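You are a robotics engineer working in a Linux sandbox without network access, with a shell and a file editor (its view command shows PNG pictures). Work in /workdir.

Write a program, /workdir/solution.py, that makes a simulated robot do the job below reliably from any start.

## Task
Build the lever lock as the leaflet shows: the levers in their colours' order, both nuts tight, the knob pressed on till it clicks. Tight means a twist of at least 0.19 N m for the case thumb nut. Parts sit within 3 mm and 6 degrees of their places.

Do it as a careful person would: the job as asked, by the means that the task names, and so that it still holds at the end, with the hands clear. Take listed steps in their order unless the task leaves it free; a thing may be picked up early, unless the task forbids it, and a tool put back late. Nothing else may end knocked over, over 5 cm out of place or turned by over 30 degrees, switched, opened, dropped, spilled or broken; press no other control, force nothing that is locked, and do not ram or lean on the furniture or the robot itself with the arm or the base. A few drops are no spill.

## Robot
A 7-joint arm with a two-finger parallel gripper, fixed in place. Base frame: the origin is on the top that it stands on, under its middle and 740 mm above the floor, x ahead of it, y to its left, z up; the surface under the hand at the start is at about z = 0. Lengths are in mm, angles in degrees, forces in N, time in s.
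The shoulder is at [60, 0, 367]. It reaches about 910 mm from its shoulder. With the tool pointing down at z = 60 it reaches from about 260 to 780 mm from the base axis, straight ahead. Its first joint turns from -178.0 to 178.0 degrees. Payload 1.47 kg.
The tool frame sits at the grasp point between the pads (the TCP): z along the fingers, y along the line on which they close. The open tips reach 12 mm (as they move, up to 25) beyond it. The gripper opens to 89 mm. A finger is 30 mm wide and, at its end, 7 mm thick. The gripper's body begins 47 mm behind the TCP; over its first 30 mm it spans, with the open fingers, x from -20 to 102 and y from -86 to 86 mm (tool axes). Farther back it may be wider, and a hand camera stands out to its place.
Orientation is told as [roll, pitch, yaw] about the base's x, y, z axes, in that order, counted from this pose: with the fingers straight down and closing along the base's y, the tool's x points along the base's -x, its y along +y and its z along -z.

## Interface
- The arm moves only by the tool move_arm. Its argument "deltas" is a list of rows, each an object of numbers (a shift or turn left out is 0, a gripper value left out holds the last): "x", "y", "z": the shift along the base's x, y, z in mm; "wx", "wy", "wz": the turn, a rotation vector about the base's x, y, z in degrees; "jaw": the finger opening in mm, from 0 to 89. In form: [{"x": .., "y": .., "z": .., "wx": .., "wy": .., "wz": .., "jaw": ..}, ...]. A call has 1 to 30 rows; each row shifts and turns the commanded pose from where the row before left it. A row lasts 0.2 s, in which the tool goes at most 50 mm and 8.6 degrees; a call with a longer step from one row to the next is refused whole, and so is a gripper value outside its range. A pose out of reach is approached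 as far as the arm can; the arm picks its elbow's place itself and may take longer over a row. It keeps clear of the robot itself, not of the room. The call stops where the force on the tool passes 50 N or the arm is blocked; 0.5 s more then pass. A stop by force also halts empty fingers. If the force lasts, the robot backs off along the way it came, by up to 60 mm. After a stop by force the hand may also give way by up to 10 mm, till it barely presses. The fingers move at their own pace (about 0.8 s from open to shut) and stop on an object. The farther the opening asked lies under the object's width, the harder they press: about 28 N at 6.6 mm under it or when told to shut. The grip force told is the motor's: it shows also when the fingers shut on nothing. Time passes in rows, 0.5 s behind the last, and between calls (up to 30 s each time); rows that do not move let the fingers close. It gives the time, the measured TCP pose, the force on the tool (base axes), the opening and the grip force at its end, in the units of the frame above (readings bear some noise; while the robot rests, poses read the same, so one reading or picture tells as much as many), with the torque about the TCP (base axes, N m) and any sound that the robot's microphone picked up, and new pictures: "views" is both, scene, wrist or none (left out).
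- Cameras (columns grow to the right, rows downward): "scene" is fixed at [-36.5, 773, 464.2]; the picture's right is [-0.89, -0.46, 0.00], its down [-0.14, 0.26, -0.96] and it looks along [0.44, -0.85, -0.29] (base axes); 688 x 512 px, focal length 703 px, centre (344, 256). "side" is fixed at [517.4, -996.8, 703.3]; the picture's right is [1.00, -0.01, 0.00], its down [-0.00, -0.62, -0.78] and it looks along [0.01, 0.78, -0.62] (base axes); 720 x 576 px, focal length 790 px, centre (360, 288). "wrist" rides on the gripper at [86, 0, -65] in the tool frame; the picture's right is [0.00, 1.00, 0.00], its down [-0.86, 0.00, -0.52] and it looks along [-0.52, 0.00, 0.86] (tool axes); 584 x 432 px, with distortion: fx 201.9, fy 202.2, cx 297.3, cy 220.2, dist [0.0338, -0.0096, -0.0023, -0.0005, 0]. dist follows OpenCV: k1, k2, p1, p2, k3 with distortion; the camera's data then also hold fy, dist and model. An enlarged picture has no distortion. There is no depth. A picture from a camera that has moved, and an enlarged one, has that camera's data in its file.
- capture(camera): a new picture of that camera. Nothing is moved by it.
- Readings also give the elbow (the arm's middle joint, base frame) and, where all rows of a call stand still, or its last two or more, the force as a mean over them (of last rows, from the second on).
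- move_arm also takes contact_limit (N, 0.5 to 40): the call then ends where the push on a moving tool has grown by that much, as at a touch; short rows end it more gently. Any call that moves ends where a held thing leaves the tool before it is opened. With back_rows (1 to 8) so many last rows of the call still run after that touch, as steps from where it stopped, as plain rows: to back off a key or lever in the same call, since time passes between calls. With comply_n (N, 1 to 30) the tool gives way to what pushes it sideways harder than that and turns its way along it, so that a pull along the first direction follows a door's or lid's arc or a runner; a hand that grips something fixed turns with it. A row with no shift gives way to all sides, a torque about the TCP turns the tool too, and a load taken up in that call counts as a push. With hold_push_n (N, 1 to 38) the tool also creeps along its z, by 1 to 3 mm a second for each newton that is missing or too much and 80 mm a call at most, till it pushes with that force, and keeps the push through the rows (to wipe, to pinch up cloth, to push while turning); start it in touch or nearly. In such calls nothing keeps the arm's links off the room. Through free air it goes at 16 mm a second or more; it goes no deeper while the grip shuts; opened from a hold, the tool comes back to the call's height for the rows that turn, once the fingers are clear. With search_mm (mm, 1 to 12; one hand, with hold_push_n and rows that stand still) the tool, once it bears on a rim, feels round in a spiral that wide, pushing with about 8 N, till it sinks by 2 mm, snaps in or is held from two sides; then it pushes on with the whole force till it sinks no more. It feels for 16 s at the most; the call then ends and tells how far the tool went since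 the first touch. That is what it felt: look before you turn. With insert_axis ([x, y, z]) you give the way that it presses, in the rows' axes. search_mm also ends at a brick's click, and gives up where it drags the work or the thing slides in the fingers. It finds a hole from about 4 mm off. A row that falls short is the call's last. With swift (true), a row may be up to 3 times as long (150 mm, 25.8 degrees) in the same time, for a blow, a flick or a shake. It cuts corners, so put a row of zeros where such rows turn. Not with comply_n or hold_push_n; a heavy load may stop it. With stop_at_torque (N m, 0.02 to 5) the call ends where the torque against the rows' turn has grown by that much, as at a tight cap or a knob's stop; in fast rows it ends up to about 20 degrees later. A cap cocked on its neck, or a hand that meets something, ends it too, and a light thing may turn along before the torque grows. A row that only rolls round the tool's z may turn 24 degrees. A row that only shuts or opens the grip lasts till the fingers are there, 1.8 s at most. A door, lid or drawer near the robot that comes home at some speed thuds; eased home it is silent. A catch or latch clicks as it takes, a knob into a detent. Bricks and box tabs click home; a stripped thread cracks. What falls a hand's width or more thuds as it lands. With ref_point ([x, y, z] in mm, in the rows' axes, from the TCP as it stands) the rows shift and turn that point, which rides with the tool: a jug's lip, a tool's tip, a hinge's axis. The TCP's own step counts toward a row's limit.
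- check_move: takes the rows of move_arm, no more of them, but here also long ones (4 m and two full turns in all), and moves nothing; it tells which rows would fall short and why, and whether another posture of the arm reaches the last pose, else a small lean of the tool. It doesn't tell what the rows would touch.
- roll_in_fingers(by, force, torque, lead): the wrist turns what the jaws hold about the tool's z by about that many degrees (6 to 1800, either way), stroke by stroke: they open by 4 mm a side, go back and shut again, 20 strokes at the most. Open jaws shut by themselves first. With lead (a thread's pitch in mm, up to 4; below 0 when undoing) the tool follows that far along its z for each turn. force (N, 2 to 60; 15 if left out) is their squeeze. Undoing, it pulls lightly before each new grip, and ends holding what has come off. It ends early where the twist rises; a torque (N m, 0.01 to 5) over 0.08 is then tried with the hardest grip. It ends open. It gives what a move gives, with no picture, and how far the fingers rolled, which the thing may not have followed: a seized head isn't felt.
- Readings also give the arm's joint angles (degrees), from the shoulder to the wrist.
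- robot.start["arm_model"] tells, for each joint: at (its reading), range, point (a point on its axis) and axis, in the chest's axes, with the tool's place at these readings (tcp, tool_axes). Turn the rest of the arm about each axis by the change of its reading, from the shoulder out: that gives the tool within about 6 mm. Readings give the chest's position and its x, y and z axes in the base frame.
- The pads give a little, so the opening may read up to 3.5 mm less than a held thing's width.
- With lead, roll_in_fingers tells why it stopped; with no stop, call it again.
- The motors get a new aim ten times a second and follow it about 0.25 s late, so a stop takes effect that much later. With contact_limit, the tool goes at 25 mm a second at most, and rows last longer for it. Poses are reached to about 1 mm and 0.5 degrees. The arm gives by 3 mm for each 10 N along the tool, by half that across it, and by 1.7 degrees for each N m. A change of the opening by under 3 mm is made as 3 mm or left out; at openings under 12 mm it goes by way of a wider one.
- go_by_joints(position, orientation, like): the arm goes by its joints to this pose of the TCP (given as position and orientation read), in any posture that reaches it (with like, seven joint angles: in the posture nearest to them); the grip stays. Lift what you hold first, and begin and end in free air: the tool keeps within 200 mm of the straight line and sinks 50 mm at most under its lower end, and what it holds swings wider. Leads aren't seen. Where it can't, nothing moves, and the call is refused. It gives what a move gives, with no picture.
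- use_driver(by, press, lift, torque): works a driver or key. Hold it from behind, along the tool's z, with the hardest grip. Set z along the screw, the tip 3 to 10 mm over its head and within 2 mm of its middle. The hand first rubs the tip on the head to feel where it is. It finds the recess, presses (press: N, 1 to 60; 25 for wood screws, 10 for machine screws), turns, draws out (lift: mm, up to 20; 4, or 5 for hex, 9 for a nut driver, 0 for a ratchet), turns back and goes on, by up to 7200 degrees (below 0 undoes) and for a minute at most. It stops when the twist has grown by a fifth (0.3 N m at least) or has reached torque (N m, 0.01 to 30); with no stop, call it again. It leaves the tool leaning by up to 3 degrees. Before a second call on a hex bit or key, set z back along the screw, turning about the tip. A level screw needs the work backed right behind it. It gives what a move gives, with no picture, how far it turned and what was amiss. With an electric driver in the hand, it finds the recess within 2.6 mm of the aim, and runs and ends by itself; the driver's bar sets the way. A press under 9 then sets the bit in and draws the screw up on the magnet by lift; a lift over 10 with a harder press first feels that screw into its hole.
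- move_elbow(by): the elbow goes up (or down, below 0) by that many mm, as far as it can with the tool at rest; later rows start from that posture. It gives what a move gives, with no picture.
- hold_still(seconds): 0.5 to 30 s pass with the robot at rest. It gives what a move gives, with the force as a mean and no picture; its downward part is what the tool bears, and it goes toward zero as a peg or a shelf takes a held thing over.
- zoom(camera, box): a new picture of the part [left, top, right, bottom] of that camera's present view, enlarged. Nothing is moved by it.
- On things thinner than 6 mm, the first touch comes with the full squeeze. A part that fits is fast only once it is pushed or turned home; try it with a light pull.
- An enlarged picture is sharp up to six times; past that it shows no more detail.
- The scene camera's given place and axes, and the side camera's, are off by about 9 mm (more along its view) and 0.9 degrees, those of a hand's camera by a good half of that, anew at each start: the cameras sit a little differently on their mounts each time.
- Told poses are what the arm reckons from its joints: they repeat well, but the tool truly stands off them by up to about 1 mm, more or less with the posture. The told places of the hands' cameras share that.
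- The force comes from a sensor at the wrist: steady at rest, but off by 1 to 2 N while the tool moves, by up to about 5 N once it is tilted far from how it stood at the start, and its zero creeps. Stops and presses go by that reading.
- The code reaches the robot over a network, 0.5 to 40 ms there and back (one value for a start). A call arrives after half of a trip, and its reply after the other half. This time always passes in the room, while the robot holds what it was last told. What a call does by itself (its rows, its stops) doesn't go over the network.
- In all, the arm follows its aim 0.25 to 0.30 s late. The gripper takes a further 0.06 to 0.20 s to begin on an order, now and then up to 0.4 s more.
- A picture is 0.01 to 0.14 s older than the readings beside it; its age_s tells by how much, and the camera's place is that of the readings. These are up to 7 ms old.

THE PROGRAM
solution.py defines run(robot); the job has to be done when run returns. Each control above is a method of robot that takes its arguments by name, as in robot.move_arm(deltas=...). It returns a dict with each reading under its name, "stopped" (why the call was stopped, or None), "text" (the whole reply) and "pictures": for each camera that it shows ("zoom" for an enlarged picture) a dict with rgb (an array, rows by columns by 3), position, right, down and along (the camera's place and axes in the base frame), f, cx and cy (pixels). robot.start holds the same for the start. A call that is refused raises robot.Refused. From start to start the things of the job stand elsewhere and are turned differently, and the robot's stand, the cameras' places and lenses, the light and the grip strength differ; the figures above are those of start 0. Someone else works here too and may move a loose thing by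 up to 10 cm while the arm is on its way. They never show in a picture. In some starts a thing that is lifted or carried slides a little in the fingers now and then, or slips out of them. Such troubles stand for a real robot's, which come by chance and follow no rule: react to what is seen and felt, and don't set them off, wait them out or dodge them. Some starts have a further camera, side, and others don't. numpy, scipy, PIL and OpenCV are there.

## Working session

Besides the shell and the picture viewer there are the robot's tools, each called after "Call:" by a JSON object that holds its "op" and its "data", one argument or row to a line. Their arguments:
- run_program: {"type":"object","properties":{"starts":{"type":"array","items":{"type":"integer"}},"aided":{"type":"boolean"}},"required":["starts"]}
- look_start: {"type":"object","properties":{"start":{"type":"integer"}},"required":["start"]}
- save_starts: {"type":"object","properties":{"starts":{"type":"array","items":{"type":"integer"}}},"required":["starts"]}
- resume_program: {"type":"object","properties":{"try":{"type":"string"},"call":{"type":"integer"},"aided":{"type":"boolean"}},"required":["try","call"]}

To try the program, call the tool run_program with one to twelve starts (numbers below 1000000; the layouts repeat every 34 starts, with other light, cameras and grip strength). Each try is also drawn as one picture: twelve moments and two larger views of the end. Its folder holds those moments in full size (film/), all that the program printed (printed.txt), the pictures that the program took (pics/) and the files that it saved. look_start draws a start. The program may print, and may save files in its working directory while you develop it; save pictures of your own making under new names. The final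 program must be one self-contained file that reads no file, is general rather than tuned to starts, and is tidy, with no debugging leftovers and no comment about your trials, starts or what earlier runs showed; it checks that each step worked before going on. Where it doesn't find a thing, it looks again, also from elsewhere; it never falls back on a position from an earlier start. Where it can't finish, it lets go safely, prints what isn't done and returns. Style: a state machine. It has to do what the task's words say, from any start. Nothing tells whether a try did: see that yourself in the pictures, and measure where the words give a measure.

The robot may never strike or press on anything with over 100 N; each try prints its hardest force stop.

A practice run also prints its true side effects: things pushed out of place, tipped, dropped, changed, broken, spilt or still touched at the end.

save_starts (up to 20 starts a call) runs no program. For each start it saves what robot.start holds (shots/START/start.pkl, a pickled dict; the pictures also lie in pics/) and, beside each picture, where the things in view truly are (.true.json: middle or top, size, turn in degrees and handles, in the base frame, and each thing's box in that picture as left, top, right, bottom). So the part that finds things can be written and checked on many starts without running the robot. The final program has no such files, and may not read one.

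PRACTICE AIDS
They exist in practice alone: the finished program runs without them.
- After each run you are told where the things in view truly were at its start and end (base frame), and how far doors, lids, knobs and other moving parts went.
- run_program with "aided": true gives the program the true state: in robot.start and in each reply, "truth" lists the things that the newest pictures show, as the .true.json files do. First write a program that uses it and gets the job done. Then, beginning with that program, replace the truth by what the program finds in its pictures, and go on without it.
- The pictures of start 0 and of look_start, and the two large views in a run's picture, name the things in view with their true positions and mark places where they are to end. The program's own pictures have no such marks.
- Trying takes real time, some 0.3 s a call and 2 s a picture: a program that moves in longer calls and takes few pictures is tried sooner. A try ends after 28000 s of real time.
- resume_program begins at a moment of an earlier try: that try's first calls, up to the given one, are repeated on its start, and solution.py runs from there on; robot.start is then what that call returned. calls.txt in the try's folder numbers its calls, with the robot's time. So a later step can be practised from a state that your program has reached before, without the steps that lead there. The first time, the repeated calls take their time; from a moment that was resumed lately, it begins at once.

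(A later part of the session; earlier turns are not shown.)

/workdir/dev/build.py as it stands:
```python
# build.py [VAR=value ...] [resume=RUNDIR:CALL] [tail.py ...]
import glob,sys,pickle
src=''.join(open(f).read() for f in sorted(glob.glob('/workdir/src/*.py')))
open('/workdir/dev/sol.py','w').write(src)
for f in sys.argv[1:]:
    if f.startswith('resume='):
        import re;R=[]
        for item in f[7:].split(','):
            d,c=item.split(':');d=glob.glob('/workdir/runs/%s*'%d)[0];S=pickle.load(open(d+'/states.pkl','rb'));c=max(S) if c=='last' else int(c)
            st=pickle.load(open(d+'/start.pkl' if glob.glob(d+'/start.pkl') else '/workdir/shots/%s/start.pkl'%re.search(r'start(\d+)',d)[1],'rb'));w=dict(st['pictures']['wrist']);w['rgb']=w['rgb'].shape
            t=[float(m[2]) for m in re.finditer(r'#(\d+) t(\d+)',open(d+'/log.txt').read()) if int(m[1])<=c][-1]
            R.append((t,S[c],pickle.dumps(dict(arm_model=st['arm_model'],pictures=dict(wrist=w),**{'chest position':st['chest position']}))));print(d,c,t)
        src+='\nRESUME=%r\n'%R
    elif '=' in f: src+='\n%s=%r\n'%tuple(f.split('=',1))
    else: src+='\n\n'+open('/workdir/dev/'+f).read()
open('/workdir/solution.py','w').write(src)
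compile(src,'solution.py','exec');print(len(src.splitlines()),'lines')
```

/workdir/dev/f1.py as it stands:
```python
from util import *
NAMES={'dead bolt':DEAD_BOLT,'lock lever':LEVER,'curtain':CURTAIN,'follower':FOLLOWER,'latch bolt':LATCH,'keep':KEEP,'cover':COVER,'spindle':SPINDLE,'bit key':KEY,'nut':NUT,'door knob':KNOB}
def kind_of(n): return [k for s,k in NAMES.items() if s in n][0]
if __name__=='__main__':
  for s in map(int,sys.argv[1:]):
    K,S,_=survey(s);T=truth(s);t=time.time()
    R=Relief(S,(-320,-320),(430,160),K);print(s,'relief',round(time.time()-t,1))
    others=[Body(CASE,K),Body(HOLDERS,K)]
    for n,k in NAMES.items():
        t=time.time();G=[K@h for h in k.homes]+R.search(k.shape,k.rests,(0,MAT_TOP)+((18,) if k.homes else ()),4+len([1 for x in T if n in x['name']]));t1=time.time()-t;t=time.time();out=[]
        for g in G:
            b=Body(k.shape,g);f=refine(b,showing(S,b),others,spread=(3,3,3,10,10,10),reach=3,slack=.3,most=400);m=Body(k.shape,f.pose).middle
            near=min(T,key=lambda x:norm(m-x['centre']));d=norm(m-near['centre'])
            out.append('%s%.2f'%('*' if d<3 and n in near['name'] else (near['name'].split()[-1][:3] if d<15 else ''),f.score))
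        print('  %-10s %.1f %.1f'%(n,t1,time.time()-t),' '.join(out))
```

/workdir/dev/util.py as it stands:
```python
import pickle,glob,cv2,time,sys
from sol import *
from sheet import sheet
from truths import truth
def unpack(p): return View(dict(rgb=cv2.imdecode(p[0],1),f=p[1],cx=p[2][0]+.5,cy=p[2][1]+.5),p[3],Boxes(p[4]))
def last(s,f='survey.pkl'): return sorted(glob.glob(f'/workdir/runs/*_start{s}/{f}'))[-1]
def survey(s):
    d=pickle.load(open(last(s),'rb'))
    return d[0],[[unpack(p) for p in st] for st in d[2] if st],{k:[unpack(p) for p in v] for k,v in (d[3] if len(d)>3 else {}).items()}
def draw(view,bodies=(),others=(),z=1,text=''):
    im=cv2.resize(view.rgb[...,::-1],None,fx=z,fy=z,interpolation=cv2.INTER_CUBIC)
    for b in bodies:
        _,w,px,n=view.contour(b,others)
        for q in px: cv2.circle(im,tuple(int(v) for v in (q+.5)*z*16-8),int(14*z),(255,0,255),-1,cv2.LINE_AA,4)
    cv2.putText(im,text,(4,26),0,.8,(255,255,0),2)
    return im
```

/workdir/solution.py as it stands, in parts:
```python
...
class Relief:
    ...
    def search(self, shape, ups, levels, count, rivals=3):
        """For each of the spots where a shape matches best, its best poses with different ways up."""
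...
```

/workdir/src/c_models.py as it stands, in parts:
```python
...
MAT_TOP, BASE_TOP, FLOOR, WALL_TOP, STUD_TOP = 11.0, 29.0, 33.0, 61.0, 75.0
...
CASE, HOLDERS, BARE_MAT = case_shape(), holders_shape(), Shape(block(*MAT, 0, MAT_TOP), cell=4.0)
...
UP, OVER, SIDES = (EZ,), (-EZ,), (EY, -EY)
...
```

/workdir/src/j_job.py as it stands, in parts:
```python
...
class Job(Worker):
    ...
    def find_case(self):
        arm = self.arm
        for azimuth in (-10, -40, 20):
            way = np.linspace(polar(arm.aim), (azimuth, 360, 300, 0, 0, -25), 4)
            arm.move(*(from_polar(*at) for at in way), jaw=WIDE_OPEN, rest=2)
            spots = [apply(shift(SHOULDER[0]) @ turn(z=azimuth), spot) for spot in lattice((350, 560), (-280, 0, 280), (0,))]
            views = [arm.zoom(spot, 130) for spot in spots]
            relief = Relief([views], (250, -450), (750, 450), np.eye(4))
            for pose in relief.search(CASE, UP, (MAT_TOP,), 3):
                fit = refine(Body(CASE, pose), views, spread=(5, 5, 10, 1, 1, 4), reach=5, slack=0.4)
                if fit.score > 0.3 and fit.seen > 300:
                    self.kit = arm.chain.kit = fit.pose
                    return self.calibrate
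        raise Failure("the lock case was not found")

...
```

```bash
cd /workdir && dev/E <<'E'
sub('src/j_job.py',"for pose in relief.search(CASE, UP, (MAT_TOP,), 3):","for pose, in relief.search(CASE, UP, (MAT_TOP,), 3):")
E
python3 dev/build.py t_log.py; python3 -m pyflakes solution.py 2>&1 | head; cat src/c_models.py | sed -n 95,226p
```

```text
2225 lines
python3.13: No module named pyflakes
def key_shape():
    return Shape(pin(0, 0, 3.55, 0, 57, 3.55, 0.01), Prism(arc(0, 70, 14), -3, 3, [arc(0, 70, 6.5)], frame=ON_EDGE),
                 block(-13.5, -3, -1.5, 1.5, 5, 19, 0))


CASE, HOLDERS, BARE_MAT = case_shape(), holders_shape(), Shape(block(*MAT, 0, MAT_TOP), cell=4.0)


@dataclass(eq=False)
class Handle:
    """Two opposite faces for the fingers, which close along the y of one of the frames."""
    width: float
    across: tuple               # the faces' extent along the frame's x
    up: tuple                   # and along its z
    frames: tuple = (np.eye(4),)
    depths: tuple = ()          # heights to try for the pads' lowest corner, where even steps will not do


@dataclass(eq=False)
class Kind:
    """What is known of a sort of part before it is seen."""
    shape: Shape
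    mass: float                 # in g
    handles: tuple
    rests: tuple                # the directions, in the part's frame, that may point up as it lies around
    homes: tuple = ()           # its poses in the kit's holders
    twins: tuple = (np.eye(4),)     # the turns that change nothing
    likes: tuple = ()           # the turns that change little in its looks
    drop: float = 0.0           # how far above its seat it may be let go
    proud: float = 0.0          # how far above its seat it comes to rest until it is screwed or pressed home

    @property
    def uprights(self):
        """The directions that may point up in its seat."""
        return np.unique(np.round([twin[:3, 2] for twin in self.twins]), axis=0)

    def upset(self, up):
        """How far it is tipped from upright while this direction points up."""
        return angle_between(self.uprights, up).min()

    def nearest(self, pose, other):
        """Of the poses that are the same as this one, the one that is turned least from another."""
        return min((pose @ twin for twin in self.twins), key=lambda same: norm(step_between(same, other)[3:]))


def leaning(*turns):
    return tuple(turn(*by)[2, :3] for by in turns)


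def spins(step, end=360):
    return tuple(turn(z=angle) for angle in range(0, end, step))


def about(height, *turns):
    return tuple(shift(z=height) @ by @ shift(z=-height) for by in turns)


ROUND, FLIP, ACROSS = spins(15, 180), turn(x=180), turn(z=90)
UP, OVER, SIDES = (EZ,), (-EZ,), (EY, -EY)
DEAD_BOLT = Kind(dead_bolt_shape(), 210,
                 (Handle(26, (-60, 60), (0, 4), depths=(-2, 0.7)), Handle(26, (24, 62), (0, 18)),
                  Handle(18, (24, 62), (-13, 13), (shift(z=9) @ ON_EDGE,))),
                 UP + SIDES + leaning((0, 6), (0, -6), (0, 173)), (shift(-149, -83, 18) @ ACROSS,), drop=7)
LEVER = Kind(lever_shape(), 35, (Handle(28, (42, 57), (0, 3), depths=(-7, -5, -3, -1.5, 0.5)),), UP,
             tuple(shift(-276, y, 19) for y in span(-121, 111, 58)), drop=7)
FOLLOWER = Kind(follower_shape(), 65, (Handle(20, (0, 0), (0, 27), ROUND),),
                UP + OVER + (-EY, unit((1, 0.25, 0)), unit((-1, 0.25, 0))), likes=about(13.5, turn(y=180)), drop=1)
CURTAIN = Kind(curtain_shape(), 36, (Handle(18, (0, 0), (0, 24), ROUND),), UP + SIDES + (EX, -EX),
               twins=about(12, np.eye(4), FLIP), likes=spins(24)[1:], drop=1)
LATCH = Kind(latch_shape(), 150,
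             (Handle(10, (-49, 23), (0, 10), depths=(0.7, 2, 4)), Handle(20, (24, 47), (0, 18)),
              Handle(18, (24, 44), (-10, 10), (shift(z=9) @ ON_EDGE,))),
             UP + SIDES + leaning((0, 186)), drop=6)
KEEP = Kind(keep_shape(), 400,
            (Handle(30, (-56, 56), (27, 32), (ACROSS,)), Handle(13.8, (-22, 22), (0, 26), (shift(8.1) @ ACROSS,)),
             Handle(32, (-22, 22), (1.2, 15), (shift(z=16) @ turn(y=90) @ ACROSS,)),
             Handle(5, (-22, 22), (-15, 0), (shift(z=29.5) @ turn(y=90) @ ACROSS,))),
            UP + OVER + (EX, -EX) + leaning((11, 0), (-11, 0), (0, 18), (0, -18)),
            likes=about(16, *(turn(y=y) @ turn(z=z) for y in (0, 90, 180, 270) for z in (0, 180)))[1:], drop=14)
COVER = Kind(cover_shape(), 120, (Handle(24, (0, 16), (4, 15), (shift(y=4),), (4.8, 6)),), UP, (shift(238, 70, 19),))
NUT = Kind(nut_shape(), 48, (Handle(24.6, (0, 0), (4, 12), ROUND),),
           UP + OVER + leaning((30, 0), (50, 0), (90, 0), (150, 0)), twins=spins(30),
           likes=about(8, FLIP) + about(6.5, FLIP), proud=6.5)
SPINDLE = Kind(spindle_shape(), 36, (Handle(11.4, (0, 0), (37, 56), ROUND),), (EX,), (shift(46, -120, 11),),
               twins=spins(90), likes=spins(22, 88)[1:])
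KNOB = Kind(knob_shape(), 330, (Handle(46, (0, 0), (29, 33), ROUND),), UP + OVER + leaning((71, 0)), twins=spins(30),
            proud=2)
KEY = Kind(key_shape(), 45, (Handle(6, (-11, 11), (59, 81)), Handle(28, (-3, 3), (68, 72), (ACROSS,))), SIDES,
           (shift(111, -120, 11),))
PAINTS = {"red": (0.64, 0.19, 0.17), "yellow": (0.48, 0.39, 0.13), "green": (0.21, 0.53, 0.26),
          "blue": (0.18, 0.28, 0.54), "white": (0.36, 0.33, 0.31)}      # the levers from the bottom up


@dataclass(eq=False)
class Part:
    name: str
    kind: Kind
    seat: np.ndarray            # in the kit's frame
    pose: np.ndarray = None     # where it was last known to be
    lost_at: np.ndarray = None  # the place around which to look for it while its pose is unknown
    fast: bool = False          # screwed or pressed home
    done: bool = False

    @property
    def body(self):
        return Body(self.kind.shape, self.pose)

    def lose(self):
        if self.pose is not None:
            self.lost_at, self.pose = self.body.middle, None

    def near_seat(self, kit):
        return norm((self.body.middle - apply(kit @ self.seat, self.kind.shape.middle))[:2]) < 10

    def sits(self, kit):
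        """Whether it is in its seat or, if it has yet to be made fast, on its way there."""
        kind = self.kind
        step = step_between(kind.nearest(kit @ self.seat, self.pose), self.pose, kind.shape.middle)
        if kind.proud:
            return norm(step[:2]) < 2.5 and -2 < step[2] < 2 + (not self.fast) * kind.proud and norm(step[3:5]) < 5
        return norm(step[:2]) < 1.6 and abs(step[2]) < 1.2 and norm(step[3:5]) < 3 and abs(step[5]) < 4.5


def parts_list():
    """The parts in the leaflet's order."""
    levers = [Part(f"{colour} lever", LEVER, shift(*PIVOT, FLOOR + 4 + 3 * i)) for i, colour in enumerate(PAINTS)]
    nuts = [Part(f"{which} nut", NUT, shift(*at, WALL_TOP + 5)) for which, at in zip(("first", "second"), STUDS)]
    return [Part("dead bolt", DEAD_BOLT, shift(27.6, PIVOT[1], FLOOR)), *levers,
            Part("follower", FOLLOWER, shift(*SPINDLE_AXIS, FLOOR)), Part("curtain", CURTAIN, shift(*KEY_AXIS, FLOOR)),
            Part("latch bolt", LATCH, shift(33, SPINDLE_AXIS[1], FLOOR)), Part("keep", KEEP, shift(92, 0, BASE_TOP)),
            Part("cover", COVER, shift(z=WALL_TOP)), *nuts, Part("spindle", SPINDLE, shift(*SPINDLE_AXIS, FLOOR)),
            Part("knob", KNOB, shift(*SPINDLE_AXIS, FLOOR + 35)), Part("key", KEY, shift(*KEY_AXIS, FLOOR))]
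```

```bash
cd /workdir && python3 dev/build.py "STOP=red lever" t_log.py
```

```text
2227 lines
```

Call:
{"op": "run_program", "data": {
  "starts": [8],
  "aided": true
}}

```text
start 8: the program ran to its end; ended at 181 s after 149 calls; force stops 0; side effects: none; picture: runs/023_start8/film.png
truly, at the start (base frame, mm): dead bolt middle [330.0, -132.0, 31.0], turned 56.0 degrees; red lock lever middle [340.0, 39.0, 21.0], turned -45.0 degrees; yellow lock lever middle [258.0, -43.0, 21.0], turned -45.0 degrees; green lock lever middle [381.0, 80.0, 21.0], turned -45.0 degrees; blue lock lever middle [217.0, -84.0, 21.0], turned -45.0 degrees; white lock lever middle [299.0, -2.0, 21.0], turned -45.0 degrees; key curtain middle [527.0, -513.0, 12.0], turned 7.0 degrees; latch follower middle [583.0, -385.0, 25.0], turned -45.0 degrees; latch bolt middle [613.0, -119.0, 20.0], turned 147.0 degrees; bolt keep middle [421.0, -402.0, 15.0], turned -133.0 degrees; clear lock cover middle [698.0, -295.0, 27.0], turned -45.0 degrees; knob spindle middle [428.0, -293.0, 41.0], turned -45.0 degrees; bit key middle [474.0, -339.0, 53.0], turned -45.0 degrees; case thumb nut middle [322.0, -331.0, 7.0], turned -84.0 degrees; case thumb nut middle [354.0, -257.0, 18.0], turned 119.0 degrees; door knob middle [677.0, -430.0, 33.0], turned -83.0 degrees
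truly, at the end (base frame, mm): dead bolt middle [483.0, -213.0, 46.0], turned -45.0 degrees; red lock lever middle [467.0, -197.0, 39.0], turned -45.0 degrees; yellow lock lever middle [258.0, -43.0, 21.0], turned -45.0 degrees; green lock lever middle [381.0, 80.0, 21.0], turned -45.0 degrees; blue lock lever middle [217.0, -84.0, 21.0], turned -45.0 degrees; white lock lever middle [299.0, -2.0, 21.0], turned -45.0 degrees; key curtain middle [527.0, -513.0, 12.0], turned 7.0 degrees; latch follower middle [583.0, -385.0, 25.0], turned -45.0 degrees; latch bolt middle [613.0, -119.0, 20.0], turned 147.0 degrees; bolt keep middle [421.0, -402.0, 15.0], turned -133.0 degrees; clear lock cover middle [698.0, -295.0, 27.0], turned -45.0 degrees; knob spindle middle [428.0, -293.0, 41.0], turned -45.0 degrees; bit key middle [474.0, -339.0, 53.0], turned -45.0 degrees; case thumb nut middle [322.0, -331.0, 7.0], turned -84.0 degrees; case thumb nut middle [354.0, -257.0, 18.0], turned 119.0 degrees; door knob middle [677.0, -430.0, 33.0], turned -83.0 degrees
kit [480.5 -176.8 0.1] -44.7
Not done: yellow lever, green lever, blue lever, white lever, follower, curtain, latch bolt, keep, cover, first nut, second nut, spindle, knob, key
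```

```bash
cd /workdir && python3 dev/build.py t_log.py; nproc
```

```text
2225 lines
2
```

Call:
{"op": "run_program", "data": {
  "starts": [6,8,10,13,14,19,21,22,27,28]
}}

```text
start 6: the program ran to its end; ended at 837 s after 600 calls; force stops 0; side effects: none; picture: runs/024_start6/film.png
truly, at the start (base frame, mm): dead bolt middle [250.0, -135.0, 24.0], turned 43.0 degrees; red lock lever middle [305.0, 3.0, 21.0], turned -45.0 degrees; yellow lock lever middle [223.0, -79.0, 21.0], turned -45.0 degrees; green lock lever middle [346.0, 45.0, 21.0], turned -45.0 degrees; blue lock lever middle [182.0, -120.0, 21.0], turned -45.0 degrees; white lock lever middle [264.0, -38.0, 21.0], turned -45.0 degrees; key curtain middle [513.0, -378.0, 23.0], turned -45.0 degrees; latch follower middle [659.0, -512.0, 8.0], turned 85.0 degrees; latch bolt middle [389.0, -57.0, 20.0], turned 45.0 degrees; bolt keep middle [471.0, -537.0, 22.0], turned -24.0 degrees; clear lock cover middle [663.0, -330.0, 27.0], turned -45.0 degrees; knob spindle middle [392.0, -329.0, 41.0], turned -45.0 degrees; bit key middle [438.0, -375.0, 53.0], turned -45.0 degrees; case thumb nut middle [328.0, -365.0, 7.0], turned 73.0 degrees; case thumb nut middle [248.0, -311.0, 7.0], turned 140.0 degrees; door knob middle [608.0, -453.0, 33.0], turned -45.0 degrees
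truly, at the end (base frame, mm): dead bolt middle [448.0, -249.0, 46.0], turned -44.0 degrees; red lock lever middle [366.0, -463.0, 2.0], turned 124.0 degrees; yellow lock lever middle [223.0, -79.0, 21.0], turned -45.0 degrees; green lock lever middle [346.0, 45.0, 21.0], turned -45.0 degrees; blue lock lever middle [182.0, -120.0, 21.0], turned -45.0 degrees; white lock lever middle [264.0, -38.0, 21.0], turned -45.0 degrees; key curtain middle [513.0, -378.0, 23.0], turned -45.0 degrees; latch follower middle [659.0, -512.0, 8.0], turned 85.0 degrees; latch bolt middle [389.0, -57.0, 20.0], turned 45.0 degrees; bolt keep middle [471.0, -537.0, 22.0], turned -24.0 degrees; clear lock cover middle [663.0, -330.0, 27.0], turned -45.0 degrees; knob spindle middle [392.0, -329.0, 41.0], turned -45.0 degrees; bit key middle [438.0, -375.0, 53.0], turned -45.0 degrees; case thumb nut middle [328.0, -365.0, 7.0], turned 73.0 degrees; case thumb nut middle [248.0, -311.0, 7.0], turned 140.0 degrees; door knob middle [608.0, -453.0, 33.0], turned -45.0 degrees
Trouble: the red lever has slid too far in the fingers
Trouble: the red lever has slid too far in the fingers
Trouble: the red lever has slid too far in the fingers
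Trouble: the red lever has slid too far in the fingers
Trouble: the fingers did not close on the red lever
Trouble: the fingers did not close on the red lever
Trouble: the fingers did not close on the red lever
Trouble: the red lever slipped
Trouble: the fingers did not close on the red lever
kit [444.8 -210.5 0.0] -44.8
Not done: red lever, yellow lever, green lever, blue lever, white lever, follower, curtain, latch bolt, keep, cover, first nut, second nut, spindle, knob, key

start 8: the program ran to its end; ended at 511 s after 361 calls; force stops 0; side effects: none; picture: runs/024_start8/film.png
truly, at the start (base frame, mm): dead bolt middle [330.0, -132.0, 31.0], turned 56.0 degrees; red lock lever middle [340.0, 39.0, 21.0], turned -45.0 degrees; yellow lock lever middle [258.0, -43.0, 21.0], turned -45.0 degrees; green lock lever middle [381.0, 80.0, 21.0], turned -45.0 degrees; blue lock lever middle [217.0, -84.0, 21.0], turned -45.0 degrees; white lock lever middle [299.0, -2.0, 21.0], turned -45.0 degrees; key curtain middle [527.0, -513.0, 12.0], turned 7.0 degrees; latch follower middle [583.0, -385.0, 25.0], turned -45.0 degrees; latch bolt middle [613.0, -119.0, 20.0], turned 147.0 degrees; bolt keep middle [421.0, -402.0, 15.0], turned -133.0 degrees; clear lock cover middle [698.0, -295.0, 27.0], turned -45.0 degrees; knob spindle middle [428.0, -293.0, 41.0], turned -45.0 degrees; bit key middle [474.0, -339.0, 53.0], turned -45.0 degrees; case thumb nut middle [322.0, -331.0, 7.0], turned -84.0 degrees; case thumb nut middle [354.0, -257.0, 18.0], turned 119.0 degrees; door knob middle [677.0, -430.0, 33.0], turned -83.0 degrees
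truly, at the end (base frame, mm): dead bolt middle [483.0, -213.0, 46.0], turned -45.0 degrees; red lock lever middle [466.0, -197.0, 38.0], turned -45.0 degrees; yellow lock lever middle [467.0, -196.0, 41.0], turned -44.0 degrees; green lock lever middle [467.0, -196.0, 44.0], turned -45.0 degrees; blue lock lever middle [467.0, -197.0, 47.0], turned -45.0 degrees; white lock lever middle [467.0, -196.0, 50.0], turned -44.0 degrees; key curtain middle [493.0, -184.0, 45.0], turned -45.0 degrees; latch follower middle [469.0, -129.0, 47.0], turned -45.0 degrees; latch bolt middle [528.0, -175.0, 42.0], turned -45.0 degrees; bolt keep middle [421.0, -402.0, 15.0], turned -133.0 degrees; clear lock cover middle [698.0, -295.0, 27.0], turned -45.0 degrees; knob spindle middle [428.0, -293.0, 41.0], turned -45.0 degrees; bit key middle [474.0, -339.0, 53.0], turned -45.0 degrees; case thumb nut middle [322.0, -331.0, 7.0], turned -84.0 degrees; case thumb nut middle [354.0, -257.0, 18.0], turned 119.0 degrees; door knob middle [677.0, -430.0, 33.0], turned -83.0 degrees
Trouble: the latch bolt has slid too far in the fingers
Trouble: the latch bolt cannot be brought to its place
Trouble: the latch bolt cannot be brought to its place
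Trouble: the latch bolt cannot be brought to its place
Trouble: the latch bolt cannot be brought to its place
Trouble: the latch bolt cannot be brought to its place
Trouble: the latch bolt cannot be brought to its place
Trouble: the latch bolt cannot be brought to its place
Trouble: the latch bolt cannot be brought to its place
Trouble: the latch bolt cannot be brought to its place
Trouble: the latch bolt cannot be brought to its place
Trouble: the latch bolt cannot be brought to its place
Trouble: the latch bolt cannot be brought to its place
Trouble: the latch bolt cannot be brought to its place
Trouble: the latch bolt cannot be brought to its place
Trouble: the latch bolt cannot be brought to its place
Trouble: the latch bolt cannot be brought to its place
Trouble: the latch bolt cannot be brought to its place
Trouble: the latch bolt cannot be brought to its place
Trouble: the latch bolt cannot be brought to its place
Trouble: the latch bolt cannot be brought to its place
kit [480.5 -176.8 0.0] -44.9
Not done: latch bolt, keep, cover, first nut, second nut, spindle, knob, key

start 10: the program did not end by itself; ended at 63 s after 87 calls; force stops 0; side effects: none; picture: runs/024_start10/film.png
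truly, at the start (base frame, mm): dead bolt middle [352.0, -164.0, 31.0], turned 45.0 degrees; red lock lever middle [376.0, 3.0, 21.0], turned -45.0 degrees; yellow lock lever middle [293.0, -79.0, 21.0], turned -45.0 degrees; green lock lever middle [417.0, 45.0, 21.0], turned -45.0 degrees; blue lock lever middle [252.0, -120.0, 21.0], turned -45.0 degrees; white lock lever middle [335.0, -38.0, 21.0], turned -45.0 degrees; key curtain middle [595.0, -392.0, 23.0], turned -90.0 degrees; latch follower middle [625.0, -476.0, 25.0], turned -92.0 degrees; latch bolt middle [464.0, -24.0, 20.0], turned -160.0 degrees; bolt keep middle [497.0, -467.0, 16.0], turned 52.0 degrees; clear lock cover middle [733.0, -330.0, 27.0], turned -45.0 degrees; knob spindle middle [463.0, -329.0, 41.0], turned -45.0 degrees; bit key middle [509.0, -375.0, 53.0], turned -45.0 degrees; case thumb nut middle [379.0, -313.0, 12.0], turned -35.0 degrees; case thumb nut middle [372.0, -409.0, 7.0], turned -12.0 degrees; door knob middle [694.0, -431.0, 33.0], turned -51.0 degrees
truly, at the end (base frame, mm): dead bolt middle [352.0, -164.0, 31.0], turned 45.0 degrees; red lock lever middle [376.0, 3.0, 21.0], turned -45.0 degrees; yellow lock lever middle [293.0, -79.0, 21.0], turned -45.0 degrees; green lock lever middle [417.0, 45.0, 21.0], turned -45.0 degrees; blue lock lever middle [252.0, -120.0, 21.0], turned -45.0 degrees; white lock lever middle [335.0, -38.0, 21.0], turned -45.0 degrees; key curtain middle [595.0, -392.0, 23.0], turned -90.0 degrees; latch follower middle [625.0, -476.0, 25.0], turned -92.0 degrees; latch bolt middle [464.0, -24.0, 20.0], turned -160.0 degrees; bolt keep middle [497.0, -467.0, 16.0], turned 52.0 degrees; clear lock cover middle [733.0, -330.0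, 27.0], turned -45.0 degrees; knob spindle middle [463.0, -329.0, 41.0], turned -45.0 degrees; bit key middle [509.0, -375.0, 53.0], turned -45.0 degrees; case thumb nut middle [379.0, -313.0, 12.0], turned -35.0 degrees; case thumb nut middle [372.0, -409.0, 7.0], turned -12.0 degrees; door knob middle [694.0, -431.0, 33.0], turned -51.0 degrees

start 13: the program ran to its end; ended at 1860 s after 1035 calls; force stops 0; side effects: none; picture: runs/024_start13/film.png
truly, at the start (base frame, mm): dead bolt middle [281.0, -93.0, 31.0], turned 45.0 degrees; red lock lever middle [305.0, 74.0, 21.0], turned -45.0 degrees; yellow lock lever middle [223.0, -8.0, 21.0], turned -45.0 degrees; green lock lever middle [346.0, 115.0, 21.0], turned -45.0 degrees; blue lock lever middle [182.0, -49.0, 21.0], turned -45.0 degrees; white lock lever middle [264.0, 33.0, 21.0], turned -45.0 degrees; key curtain middle [500.0, -289.0, 23.0], turned 122.0 degrees; latch follower middle [548.0, -350.0, 25.0], turned -45.0 degrees; latch bolt middle [435.0, 49.0, 20.0], turned 138.0 degrees; bolt keep middle [499.0, -448.0, 24.0], turned 130.0 degrees; clear lock cover middle [663.0, -260.0, 27.0], turned -45.0 degrees; knob spindle middle [392.0, -258.0, 41.0], turned -45.0 degrees; bit key middle [438.0, -304.0, 53.0], turned -45.0 degrees; case thumb nut middle [332.0, -203.0, 18.0], turned -68.0 degrees; case thumb nut middle [275.0, -330.0, 7.0], turned 104.0 degrees; door knob middle [699.0, -466.0, 21.0], turned -11.0 degrees
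truly, at the end (base frame, mm): dead bolt middle [448.0, -178.0, 46.0], turned -46.0 degrees; red lock lever middle [432.0, -162.0, 38.0], turned -45.0 degrees; yellow lock lever middle [432.0, -162.0, 41.0], turned -45.0 degrees; green lock lever middle [432.0, -162.0, 44.0], turned -45.0 degrees; blue lock lever middle [432.0, -162.0, 47.0], turned -45.0 degrees; white lock lever middle [432.0, -161.0, 50.0], turned -45.0 degrees; key curtain middle [458.0, -149.0, 45.0], turned -46.0 degrees; latch follower middle [434.0, -93.0, 47.0], turned -45.0 degrees; latch bolt middle [493.0, -140.0, 42.0], turned -45.0 degrees; bolt keep middle [510.0, -207.0, 45.0], turned -45.0 degrees; clear lock cover middle [445.0, -141.0, 68.0], turned -45.0 degrees; knob spindle middle [439.0, -88.0, 62.0], turned -45.0 degrees; bit key middle [458.0, -149.0, 75.0], turned -45.0 degrees; case thumb nut middle [383.0, -121.0, 72.0], turned 95.0 degrees; case thumb nut middle [485.0, -175.0, 72.0], turned -87.0 degrees; door knob middle [439.0, -88.0, 90.0], turned -37.0 degrees
Trouble: the latch bolt has slid too far in the fingers
Trouble: the latch bolt has slid too far in the fingers
Trouble: the latch bolt has slid too far in the fingers
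Trouble: the latch bolt has slid too far in the fingers
Trouble: the latch bolt has slid too far in the fingers
Trouble: the latch bolt has slid too far in the fingers
Trouble: the latch bolt has slid too far in the fingers
Trouble: the latch bolt has slid too far in the fingers
Trouble: the latch bolt has slid too far in the fingers
kit [445.1 -141.3 0.0] -45.0
The lock is built.

start 14: the program ran to its end; ended at 1284 s after 763 calls; force stops 0; side effects: none; picture: runs/024_start14/film.png
truly, at the start (base frame, mm): dead bolt middle [317.0, -129.0, 31.0], turned 45.0 degrees; red lock lever middle [340.0, 39.0, 21.0], turned -45.0 degrees; yellow lock lever middle [258.0, -43.0, 21.0], turned -45.0 degrees; green lock lever middle [381.0, 80.0, 21.0], turned -45.0 degrees; blue lock lever middle [217.0, -84.0, 21.0], turned -45.0 degrees; white lock lever middle [299.0, -2.0, 21.0], turned -45.0 degrees; key curtain middle [577.0, -521.0, 9.0], turned -44.0 degrees; latch follower middle [583.0, -385.0, 25.0], turned -45.0 degrees; latch bolt middle [390.0, -18.0, 20.0], turned 45.0 degrees; bolt keep middle [505.0, -477.0, 22.0], turned 176.0 degrees; clear lock cover middle [698.0, -295.0, 27.0], turned -45.0 degrees; knob spindle middle [428.0, -293.0, 41.0], turned -45.0 degrees; bit key middle [474.0, -339.0, 53.0], turned -45.0 degrees; case thumb nut middle [270.0, -375.0, 7.0], turned -151.0 degrees; case thumb nut middle [319.0, -190.0, 18.0], turned -105.0 degrees; door knob middle [652.0, -429.0, 33.0], turned -49.0 degrees
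truly, at the end (base frame, mm): dead bolt middle [483.0, -213.0, 46.0], turned -45.0 degrees; red lock lever middle [467.0, -197.0, 38.0], turned -45.0 degrees; yellow lock lever middle [467.0, -196.0, 41.0], turned -45.0 degrees; green lock lever middle [467.0, -196.0, 44.0], turned -45.0 degrees; blue lock lever middle [467.0, -197.0, 47.0], turned -45.0 degrees; white lock lever middle [467.0, -196.0, 50.0], turned -46.0 degrees; key curtain middle [493.0, -183.0, 45.0], turned -45.0 degrees; latch follower middle [469.0, -128.0, 47.0], turned -46.0 degrees; latch bolt middle [376.0, -439.0, 9.0], turned -79.0 degrees; bolt keep middle [505.0, -477.0, 22.0], turned 176.0 degrees; clear lock cover middle [698.0, -295.0, 27.0], turned -45.0 degrees; knob spindle middle [428.0, -293.0, 41.0], turned -45.0 degrees; bit key middle [474.0, -339.0, 53.0], turned -45.0 degrees; case thumb nut middle [270.0, -375.0, 7.0], turned -151.0 degrees; case thumb nut middle [319.0, -190.0, 18.0], turned -105.0 degrees; door knob middle [652.0, -429.0, 33.0], turned -49.0 degrees
Trouble: the follower slipped
Trouble: the latch bolt has slid too far in the fingers
Trouble: the latch bolt has slid too far in the fingers
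Trouble: the latch bolt has slid too far in the fingers
Trouble: the latch bolt has slid too far in the fingers
Trouble: the latch bolt has slid too far in the fingers
Trouble: the latch bolt has slid too far in the fingers
Trouble: the latch bolt has slid too far in the fingers
Trouble: the latch bolt has slid too far in the fingers
Trouble: the latch bolt slipped
Trouble: the latch bolt slipped
Trouble: the latch bolt has slid too far in the fingers
Trouble: the latch bolt has slid too far in the fingers
kit [479.4 -176.0 -0.0] -44.8
Not done: latch bolt, keep, cover, first nut, second nut, spindle, knob, key

start 19: the program did not end by itself; ended at 63 s after 87 calls; force stops 0; side effects: none; picture: runs/024_start19/film.png
truly, at the start (base frame, mm): dead bolt middle [317.0, -199.0, 31.0], turned 45.0 degrees; red lock lever middle [340.0, -32.0, 21.0], turned -45.0 degrees; yellow lock lever middle [258.0, -114.0, 21.0], turned -45.0 degrees; green lock lever middle [381.0, 9.0, 21.0], turned -45.0 degrees; blue lock lever middle [217.0, -155.0, 21.0], turned -45.0 degrees; white lock lever middle [299.0, -73.0, 21.0], turned -45.0 degrees; key curtain middle [548.0, -414.0, 23.0], turned -45.0 degrees; latch follower middle [605.0, -457.0, 25.0], turned 124.0 degrees; latch bolt middle [398.0, -88.0, 20.0], turned 31.0 degrees; bolt keep middle [528.0, -560.0, 15.0], turned -111.0 degrees; clear lock cover middle [698.0, -366.0, 27.0], turned -45.0 degrees; knob spindle middle [428.0, -364.0, 41.0], turned -45.0 degrees; bit key middle [474.0, -410.0, 53.0], turned -45.0 degrees; case thumb nut middle [380.0, -308.0, 18.0], turned 68.0 degrees; case thumb nut middle [337.0, -364.0, 7.0], turned -79.0 degrees; door knob middle [643.0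, -488.0, 33.0], turned -45.0 degrees
truly, at the end (base frame, mm): dead bolt middle [317.0, -199.0, 31.0], turned 45.0 degrees; red lock lever middle [340.0, -32.0, 21.0], turned -45.0 degrees; yellow lock lever middle [258.0, -114.0, 21.0], turned -45.0 degrees; green lock lever middle [381.0, 9.0, 21.0], turned -45.0 degrees; blue lock lever middle [217.0, -155.0, 21.0], turned -45.0 degrees; white lock lever middle [299.0, -73.0, 21.0], turned -45.0 degrees; key curtain middle [548.0, -414.0, 23.0], turned -45.0 degrees; latch follower middle [605.0, -457.0, 25.0], turned 124.0 degrees; latch bolt middle [398.0, -88.0, 20.0], turned 31.0 degrees; bolt keep middle [528.0, -560.0, 15.0], turned -111.0 degrees; clear lock cover middle [698.0, -366.0, 27.0], turned -45.0 degrees; knob spindle middle [428.0, -364.0, 41.0], turned -45.0 degrees; bit key middle [474.0, -410.0, 53.0], turned -45.0 degrees; case thumb nut middle [380.0, -308.0, 18.0], turned 68.0 degrees; case thumb nut middle [337.0, -364.0, 7.0], turned -79.0 degrees; door knob middle [643.0, -488.0, 33.0], turned -45.0 degrees

start 21: the program ran to its end; ended at 1130 s after 696 calls; force stops 0; side effects: none; picture: runs/024_start21/film.png
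truly, at the start (base frame, mm): dead bolt middle [387.0, -58.0, 31.0], turned 45.0 degrees; red lock lever middle [411.0, 110.0, 21.0], turned -45.0 degrees; yellow lock lever middle [329.0, 28.0, 21.0], turned -45.0 degrees; green lock lever middle [452.0, 151.0, 21.0], turned -45.0 degrees; blue lock lever middle [288.0, -13.0, 21.0], turned -45.0 degrees; white lock lever middle [370.0, 69.0, 21.0], turned -45.0 degrees; key curtain middle [612.0, -428.0, 12.0], turned -36.0 degrees; latch follower middle [738.0, -429.0, 8.0], turned 77.0 degrees; latch bolt middle [552.0, 51.0, 20.0], turned -28.0 degrees; bolt keep middle [548.0, -361.0, 16.0], turned -137.0 degrees; clear lock cover middle [769.0, -224.0, 27.0], turned -45.0 degrees; knob spindle middle [499.0, -223.0, 41.0], turned -45.0 degrees; bit key middle [544.0, -269.0, 53.0], turned -45.0 degrees; case thumb nut middle [462.0, -286.0, 7.0], turned -24.0 degrees; case thumb nut middle [422.0, -155.0, 18.0], turned 97.0 degrees; door knob middle [692.0, -324.0, 33.0], turned -73.0 degrees
truly, at the end (base frame, mm): dead bolt middle [554.0, -142.0, 46.0], turned -45.0 degrees; red lock lever middle [537.0, -126.0, 38.0], turned -45.0 degrees; yellow lock lever middle [538.0, -126.0, 41.0], turned -45.0 degrees; green lock lever middle [537.0, -126.0, 44.0], turned -45.0 degrees; blue lock lever middle [537.0, -126.0, 47.0], turned -45.0 degrees; white lock lever middle [537.0, -126.0, 50.0], turned -45.0 degrees; key curtain middle [564.0, -112.0, 45.0], turned -44.0 degrees; latch follower middle [539.0, -58.0, 47.0], turned -44.0 degrees; latch bolt middle [339.0, -262.0, 9.0], turned -77.0 degrees; bolt keep middle [548.0, -361.0, 16.0], turned -137.0 degrees; clear lock cover middle [769.0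, -224.0, 27.0], turned -45.0 degrees; knob spindle middle [499.0, -223.0, 41.0], turned -45.0 degrees; bit key middle [544.0, -269.0, 53.0], turned -45.0 degrees; case thumb nut middle [462.0, -286.0, 7.0], turned -24.0 degrees; case thumb nut middle [422.0, -155.0, 18.0], turned 97.0 degrees; door knob middle [692.0, -324.0, 33.0], turned -73.0 degrees
Trouble: the latch bolt has slid too far in the fingers
Trouble: the latch bolt has slid too far in the fingers
Trouble: the latch bolt has slid too far in the fingers
Trouble: the latch bolt has slid too far in the fingers
Trouble: the latch bolt has slid too far in the fingers
Trouble: the latch bolt has slid too far in the fingers
Trouble: the latch bolt has slid too far in the fingers
Trouble: the latch bolt has slid too far in the fingers
Trouble: the latch bolt has slid too far in the fingers
Trouble: the latch bolt has slid too far in the fingers
Trouble: the latch bolt has slid too far in the fingers
Trouble: the latch bolt has slid too far in the fingers
kit [550.5 -105.8 -0.1] -45.1
Not done: latch bolt, keep, cover, first nut, second nut, spindle, knob, key

start 22: the program did not end by itself; ended at 69 s after 87 calls; force stops 0; side effects: none; picture: runs/024_start22/film.png
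truly, at the start (base frame, mm): dead bolt middle [281.0, -23.0, 31.0], turned 45.0 degrees; red lock lever middle [305.0, 145.0, 21.0], turned -45.0 degrees; yellow lock lever middle [223.0, 63.0, 21.0], turned -45.0 degrees; green lock lever middle [346.0, 186.0, 21.0], turned -45.0 degrees; blue lock lever middle [182.0, 22.0, 21.0], turned -45.0 degrees; white lock lever middle [264.0, 104.0, 21.0], turned -45.0 degrees; key curtain middle [513.0, -237.0, 23.0], turned -45.0 degrees; latch follower middle [548.0, -279.0, 25.0], turned -45.0 degrees; latch bolt middle [389.0, 85.0, 20.0], turned 45.0 degrees; bolt keep middle [483.0, -385.0, 15.0], turned 52.0 degrees; clear lock cover middle [663.0, -189.0, 27.0], turned -45.0 degrees; knob spindle middle [392.0, -187.0, 41.0], turned -45.0 degrees; bit key middle [438.0, -233.0, 53.0], turned -45.0 degrees; case thumb nut middle [227.0, -211.0, 7.0], turned 177.0 degrees; case thumb nut middle [288.0, -80.0, 18.0], turned 70.0 degrees; door knob middle [608.0, -311.0, 33.0], turned -45.0 degrees
truly, at the end (base frame, mm): dead bolt middle [281.0, -23.0, 31.0], turned 45.0 degrees; red lock lever middle [305.0, 145.0, 21.0], turned -45.0 degrees; yellow lock lever middle [223.0, 63.0, 21.0], turned -45.0 degrees; green lock lever middle [346.0, 186.0, 21.0], turned -45.0 degrees; blue lock lever middle [182.0, 22.0, 21.0], turned -45.0 degrees; white lock lever middle [264.0, 104.0, 21.0], turned -45.0 degrees; key curtain middle [513.0, -237.0, 23.0], turned -45.0 degrees; latch follower middle [548.0, -279.0, 25.0], turned -45.0 degrees; latch bolt middle [389.0, 85.0, 20.0], turned 45.0 degrees; bolt keep middle [483.0, -385.0, 15.0], turned 52.0 degrees; clear lock cover middle [663.0, -189.0, 27.0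], turned -45.0 degrees; knob spindle middle [392.0, -187.0, 41.0], turned -45.0 degrees; bit key middle [438.0, -233.0, 53.0], turned -45.0 degrees; case thumb nut middle [227.0, -211.0, 7.0], turned 177.0 degrees; case thumb nut middle [288.0, -80.0, 18.0], turned 70.0 degrees; door knob middle [608.0, -311.0, 33.0], turned -45.0 degrees

start 27: the program ran to its end; ended at 1110 s after 702 calls; force stops 0; side effects: none; picture: runs/024_start27/film.png
truly, at the start (base frame, mm): dead bolt middle [315.0, 233.0, 31.0], turned 90.0 degrees; red lock lever middle [213.0, 368.0, 21.0], turned 0.0 degrees; yellow lock lever middle [213.0, 252.0, 21.0], turned 0.0 degrees; green lock lever middle [213.0, 426.0, 21.0], turned 0.0 degrees; blue lock lever middle [213.0, 194.0, 21.0], turned 0.0 degrees; white lock lever middle [213.0, 310.0, 21.0], turned 0.0 degrees; key curtain middle [741.0, 228.0, 23.0], turned 22.0 degrees; latch follower middle [827.0, 220.0, 8.0], turned 93.0 degrees; latch bolt middle [315.0, 385.0, 20.0], turned 90.0 degrees; bolt keep middle [685.0, 98.0, 16.0], turned -101.0 degrees; clear lock cover middle [702.0, 385.0, 27.0], turned 0.0 degrees; knob spindle middle [510.0, 195.0, 41.0], turned 0.0 degrees; bit key middle [575.0, 195.0, 53.0], turned 0.0 degrees; case thumb nut middle [409.0, 93.0, 7.0], turned -96.0 degrees; case thumb nut middle [545.0, 111.0, 7.0], turned 131.0 degrees; door knob middle [799.0, 286.0, 33.0], turned -161.0 degrees
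truly, at the end (base frame, mm): dead bolt middle [492.0, 291.0, 46.0], turned 0.0 degrees; red lock lever middle [469.0, 291.0, 38.0], turned 0.0 degrees; yellow lock lever middle [469.0, 291.0, 41.0], turned 0.0 degrees; green lock lever middle [469.0, 291.0, 44.0], turned 0.0 degrees; blue lock lever middle [469.0, 291.0, 47.0], turned 1.0 degrees; white lock lever middle [469.0, 291.0, 50.0], turned 1.0 degrees; key curtain middle [478.0, 319.0, 45.0], turned 0.0 degrees; latch follower middle [423.0, 341.0, 47.0], turned -1.0 degrees; latch bolt middle [665.0, 246.0, 20.0], turned -16.0 degrees; bolt keep middle [685.0, 98.0, 16.0], turned -101.0 degrees; clear lock cover middle [702.0, 385.0, 27.0], turned 0.0 degrees; knob spindle middle [510.0, 195.0, 41.0], turned 0.0 degrees; bit key middle [575.0, 195.0, 53.0], turned 0.0 degrees; case thumb nut middle [409.0, 93.0, 7.0], turned -96.0 degrees; case thumb nut middle [545.0, 111.0, 7.0], turned 131.0 degrees; door knob middle [799.0, 286.0, 33.0], turned -161.0 degrees
Trouble: the latch bolt has slid too far in the fingers
Trouble: the latch bolt slipped
Trouble: the latch bolt has slid too far in the fingers
Trouble: the latch bolt has slid too far in the fingers
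Trouble: the latch bolt has slid too far in the fingers
Trouble: the latch bolt has slid too far in the fingers
Trouble: the latch bolt has slid too far in the fingers
Trouble: the latch bolt has slid too far in the fingers
Trouble: the latch bolt has slid too far in the fingers
Trouble: the latch bolt has slid too far in the fingers
Trouble: the latch bolt has slid too far in the fingers
Trouble: the latch bolt has slid too far in the fingers
kit [464.1 314.7 0.2] 0.1
Not done: latch bolt, keep, cover, first nut, second nut, spindle, knob, key

start 28: the program did not end by itself; ended at 63 s after 86 calls; force stops 0; side effects: none; picture: runs/024_start28/film.png
truly, at the start (base frame, mm): dead bolt middle [317.0, -199.0, 31.0], turned 45.0 degrees; red lock lever middle [340.0, -32.0, 21.0], turned -45.0 degrees; yellow lock lever middle [258.0, -114.0, 21.0], turned -45.0 degrees; green lock lever middle [381.0, 9.0, 21.0], turned -45.0 degrees; blue lock lever middle [217.0, -155.0, 21.0], turned -45.0 degrees; white lock lever middle [299.0, -73.0, 21.0], turned -45.0 degrees; key curtain middle [548.0, -414.0, 23.0], turned -45.0 degrees; latch follower middle [602.0, -555.0, 25.0], turned -93.0 degrees; latch bolt middle [408.0, -81.0, 20.0], turned -110.0 degrees; bolt keep middle [481.0, -537.0, 22.0], turned 96.0 degrees; clear lock cover middle [698.0, -366.0, 27.0], turned -45.0 degrees; knob spindle middle [428.0, -364.0, 41.0], turned -45.0 degrees; bit key middle [474.0, -410.0, 53.0], turned -45.0 degrees; case thumb nut middle [324.0, -323.0, 9.0], turned 154.0 degrees; case thumb nut middle [357.0, -386.0, 7.0], turned -66.0 degrees; door knob middle [696.0, -499.0, 33.0], turned 129.0 degrees
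truly, at the end (base frame, mm): dead bolt middle [317.0, -199.0, 31.0], turned 45.0 degrees; red lock lever middle [340.0, -32.0, 21.0], turned -45.0 degrees; yellow lock lever middle [258.0, -114.0, 21.0], turned -45.0 degrees; green lock lever middle [381.0, 9.0, 21.0], turned -45.0 degrees; blue lock lever middle [217.0, -155.0, 21.0], turned -45.0 degrees; white lock lever middle [299.0, -73.0, 21.0], turned -45.0 degrees; key curtain middle [548.0, -414.0, 23.0], turned -45.0 degrees; latch follower middle [602.0, -555.0, 25.0], turned -93.0 degrees; latch bolt middle [408.0, -81.0, 20.0], turned -110.0 degrees; bolt keep middle [481.0, -537.0, 22.0], turned 96.0 degrees; clear lock cover middle [698.0, -366.0, 27.0], turned -45.0 degrees; knob spindle middle [428.0, -364.0, 41.0], turned -45.0 degrees; bit key middle [474.0, -410.0, 53.0], turned -45.0 degrees; case thumb nut middle [324.0, -323.0, 9.0], turned 154.0 degrees; case thumb nut middle [357.0, -386.0, 7.0], turned -66.0 degrees; door knob middle [696.0, -499.0, 33.0], turned 129.0 degrees
```

```bash
cd /workdir
dev/S 024; ls runs/024_start10; tail -3 runs/024_start10/log.txt; cat runs/024_start10/printed.txt | tail; free -m; cat /sys/fs/cgroup/memory.max 2>/dev/null; cat /sys/fs/cgroup/memory.events 2>/dev/null; df -h /workdir | tail -1
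```

```text
024_start10 real 38 
024_start13 real 2594 red:epii curtai:epii latch:ep!338 PTep!366 PTep!394 PTep!422 PTep!450 PTep!479 PTep!507 PTep!535 PTep!563 PTepii spindl:epii knob:epTepTepik
024_start14 real 1735 follow:ep!313 epi curtai:epTepi latch:ep!428 PTep!456 PTep!484 PTep!512 PTep!540 PTep!568 PTep!596 PTep!624 PTep!650 ep!685 ep!722 PTep!750 PT
024_start19 real 36 
024_start21 real 1535 follow:epTepTepi latch:ep!374 PTep!402 PTep!430 PTep!458 PTep!486 PTep!514 PTep!542 PTep!570 PTep!598 PTep!627 PTep!655 PTep!683 PT
024_start22 real 34 
024_start27 real 1618 follow:epTepTepi latch:ep!374 PTep!400 ep!437 PTep!465 PTep!493 PTep!521 PTep!549 PTep!577 PTep!605 PTep!633 PTep!661 PTep!689 PT
024_start28 real 35 
024_start6 real 1314 red:ep!131 PTep!159 PTep!187 PTep!215 PTep!236 Sep!304 Sep!372 Sep!447 eeepTep!540 S
024_start8 real 898 dead:epii latch:ep!333 P!337 P!338 P!339 P!340 P!341 P!342 P!343 P!344 P!345 P!346 P!347 P!348 P!349 P!350 P!351 P!352 P!353 P!354 P!355 P!356 
calls.txt
film
film.png
log.txt
pics
printed.txt
solution.py
start.pkl
      miss [0.2 -0.2 -0.2]
    #83 t63 move_a n7 d[5.5 115.3 0.0] -> [195.7 -6.0 238.6] F[0.0 -0.4 -0.5] M[0.04 -0.02 0.01] w88.7 j[7 48 -52 86 48 50 -26] 
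      miss [0.2 -0.1 0.2]
               total        used        free      shared  buff/cache   available
Mem:            3984         295        3771          13          83        3689
Swap:              0           0           0
/dev/vda        252G  3.9G   78G   5% /
```

```bash
cd /workdir/dev && cat off.py f5.py; ls ../runs/024_start13/*.pkl | head -3; ls ../runs/024_start13/survey*
```

```text
# offline state of a run: load(run, call)
from util import *
import glob
def load(run,call=None):
    d=glob.glob('/workdir/runs/%s'%run)[0];S=pickle.load(open(d+'/states.pkl','rb'));call=call or max(S)
    _,kit,mount,P,_=pickle.loads(S[call]);parts=parts_list()
    for p,(q,dn) in zip(parts,P): p.pose,p.done,p.fast=q,dn,dn
    chain=Chain(pickle.load(open(d+'/start.pkl','rb')));chain.kit=kit
    return chain,kit,parts
def others(kit,parts,p): return [Body(CASE,kit),Body(HOLDERS,kit)]+[o.body for o in parts if o is not p and o.pose is not None]
def show(pl,part):
    if not pl: return 'none'
    a,b=polar(part.pose@pl.grip),polar(pl.target@pl.grip);tip=apply(pl.grip,(0,0,tip_reach(pl.width)))
    return 'cost %.1f w%d/%d tip %s pick r%d roll %d lean %d,%d  end r%d roll %d lean %d,%d tilt %d'%(pl.cost,pl.width,pl.opening,tip.round(1),*a[[1,3,4,5]],*b[[1,3,4,5]],angle_between(pl.target[:3,2],EZ))
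# f5.py FILES... : the finder on stored surveys, against the truth
from off import *
from f1 import kind_of
import re
for f in sys.argv[1:]:
    d=pickle.load(open(f,'rb'));K=d[0];S=[[unpack(p) for p in st] for st in d[2] if st];s=int(re.search(r'start(\d+)',f)[1])%34
    parts=parts_list();t0=time.time();o=sight_parts(parts,S,[Body(CASE,K),Body(HOLDERS,K)],K,((-320,-340),(450,165)),0);out=[]
    for k in dict.fromkeys(p.kind for p in parts):
        T=[t for t in truth(s) if kind_of(t['name']) is k];F=[(f.score,Body(k.shape,f.pose).middle) for kk,f in o if kk is k]
        good=[max([sc for sc,m in F if norm(m-t['centre'])<9]+[0]) for t in T];bad=max([sc for sc,m in F if min(norm(m-t['centre']) for t in T)>=9]+[0])
        if min(good)<.5 or bad>.3: out.append('%s %.2f/%.2f'%([p.name for p in parts if p.kind is k][0][:6],min(good),bad))
    print(s,len(S),'%.0fs'%(time.time()-t0),*out,flush=True)
../runs/024_start13/F0.pkl
../runs/024_start13/F1.pkl
../runs/024_start13/F10.pkl
../runs/024_start13/survey0.pkl
```

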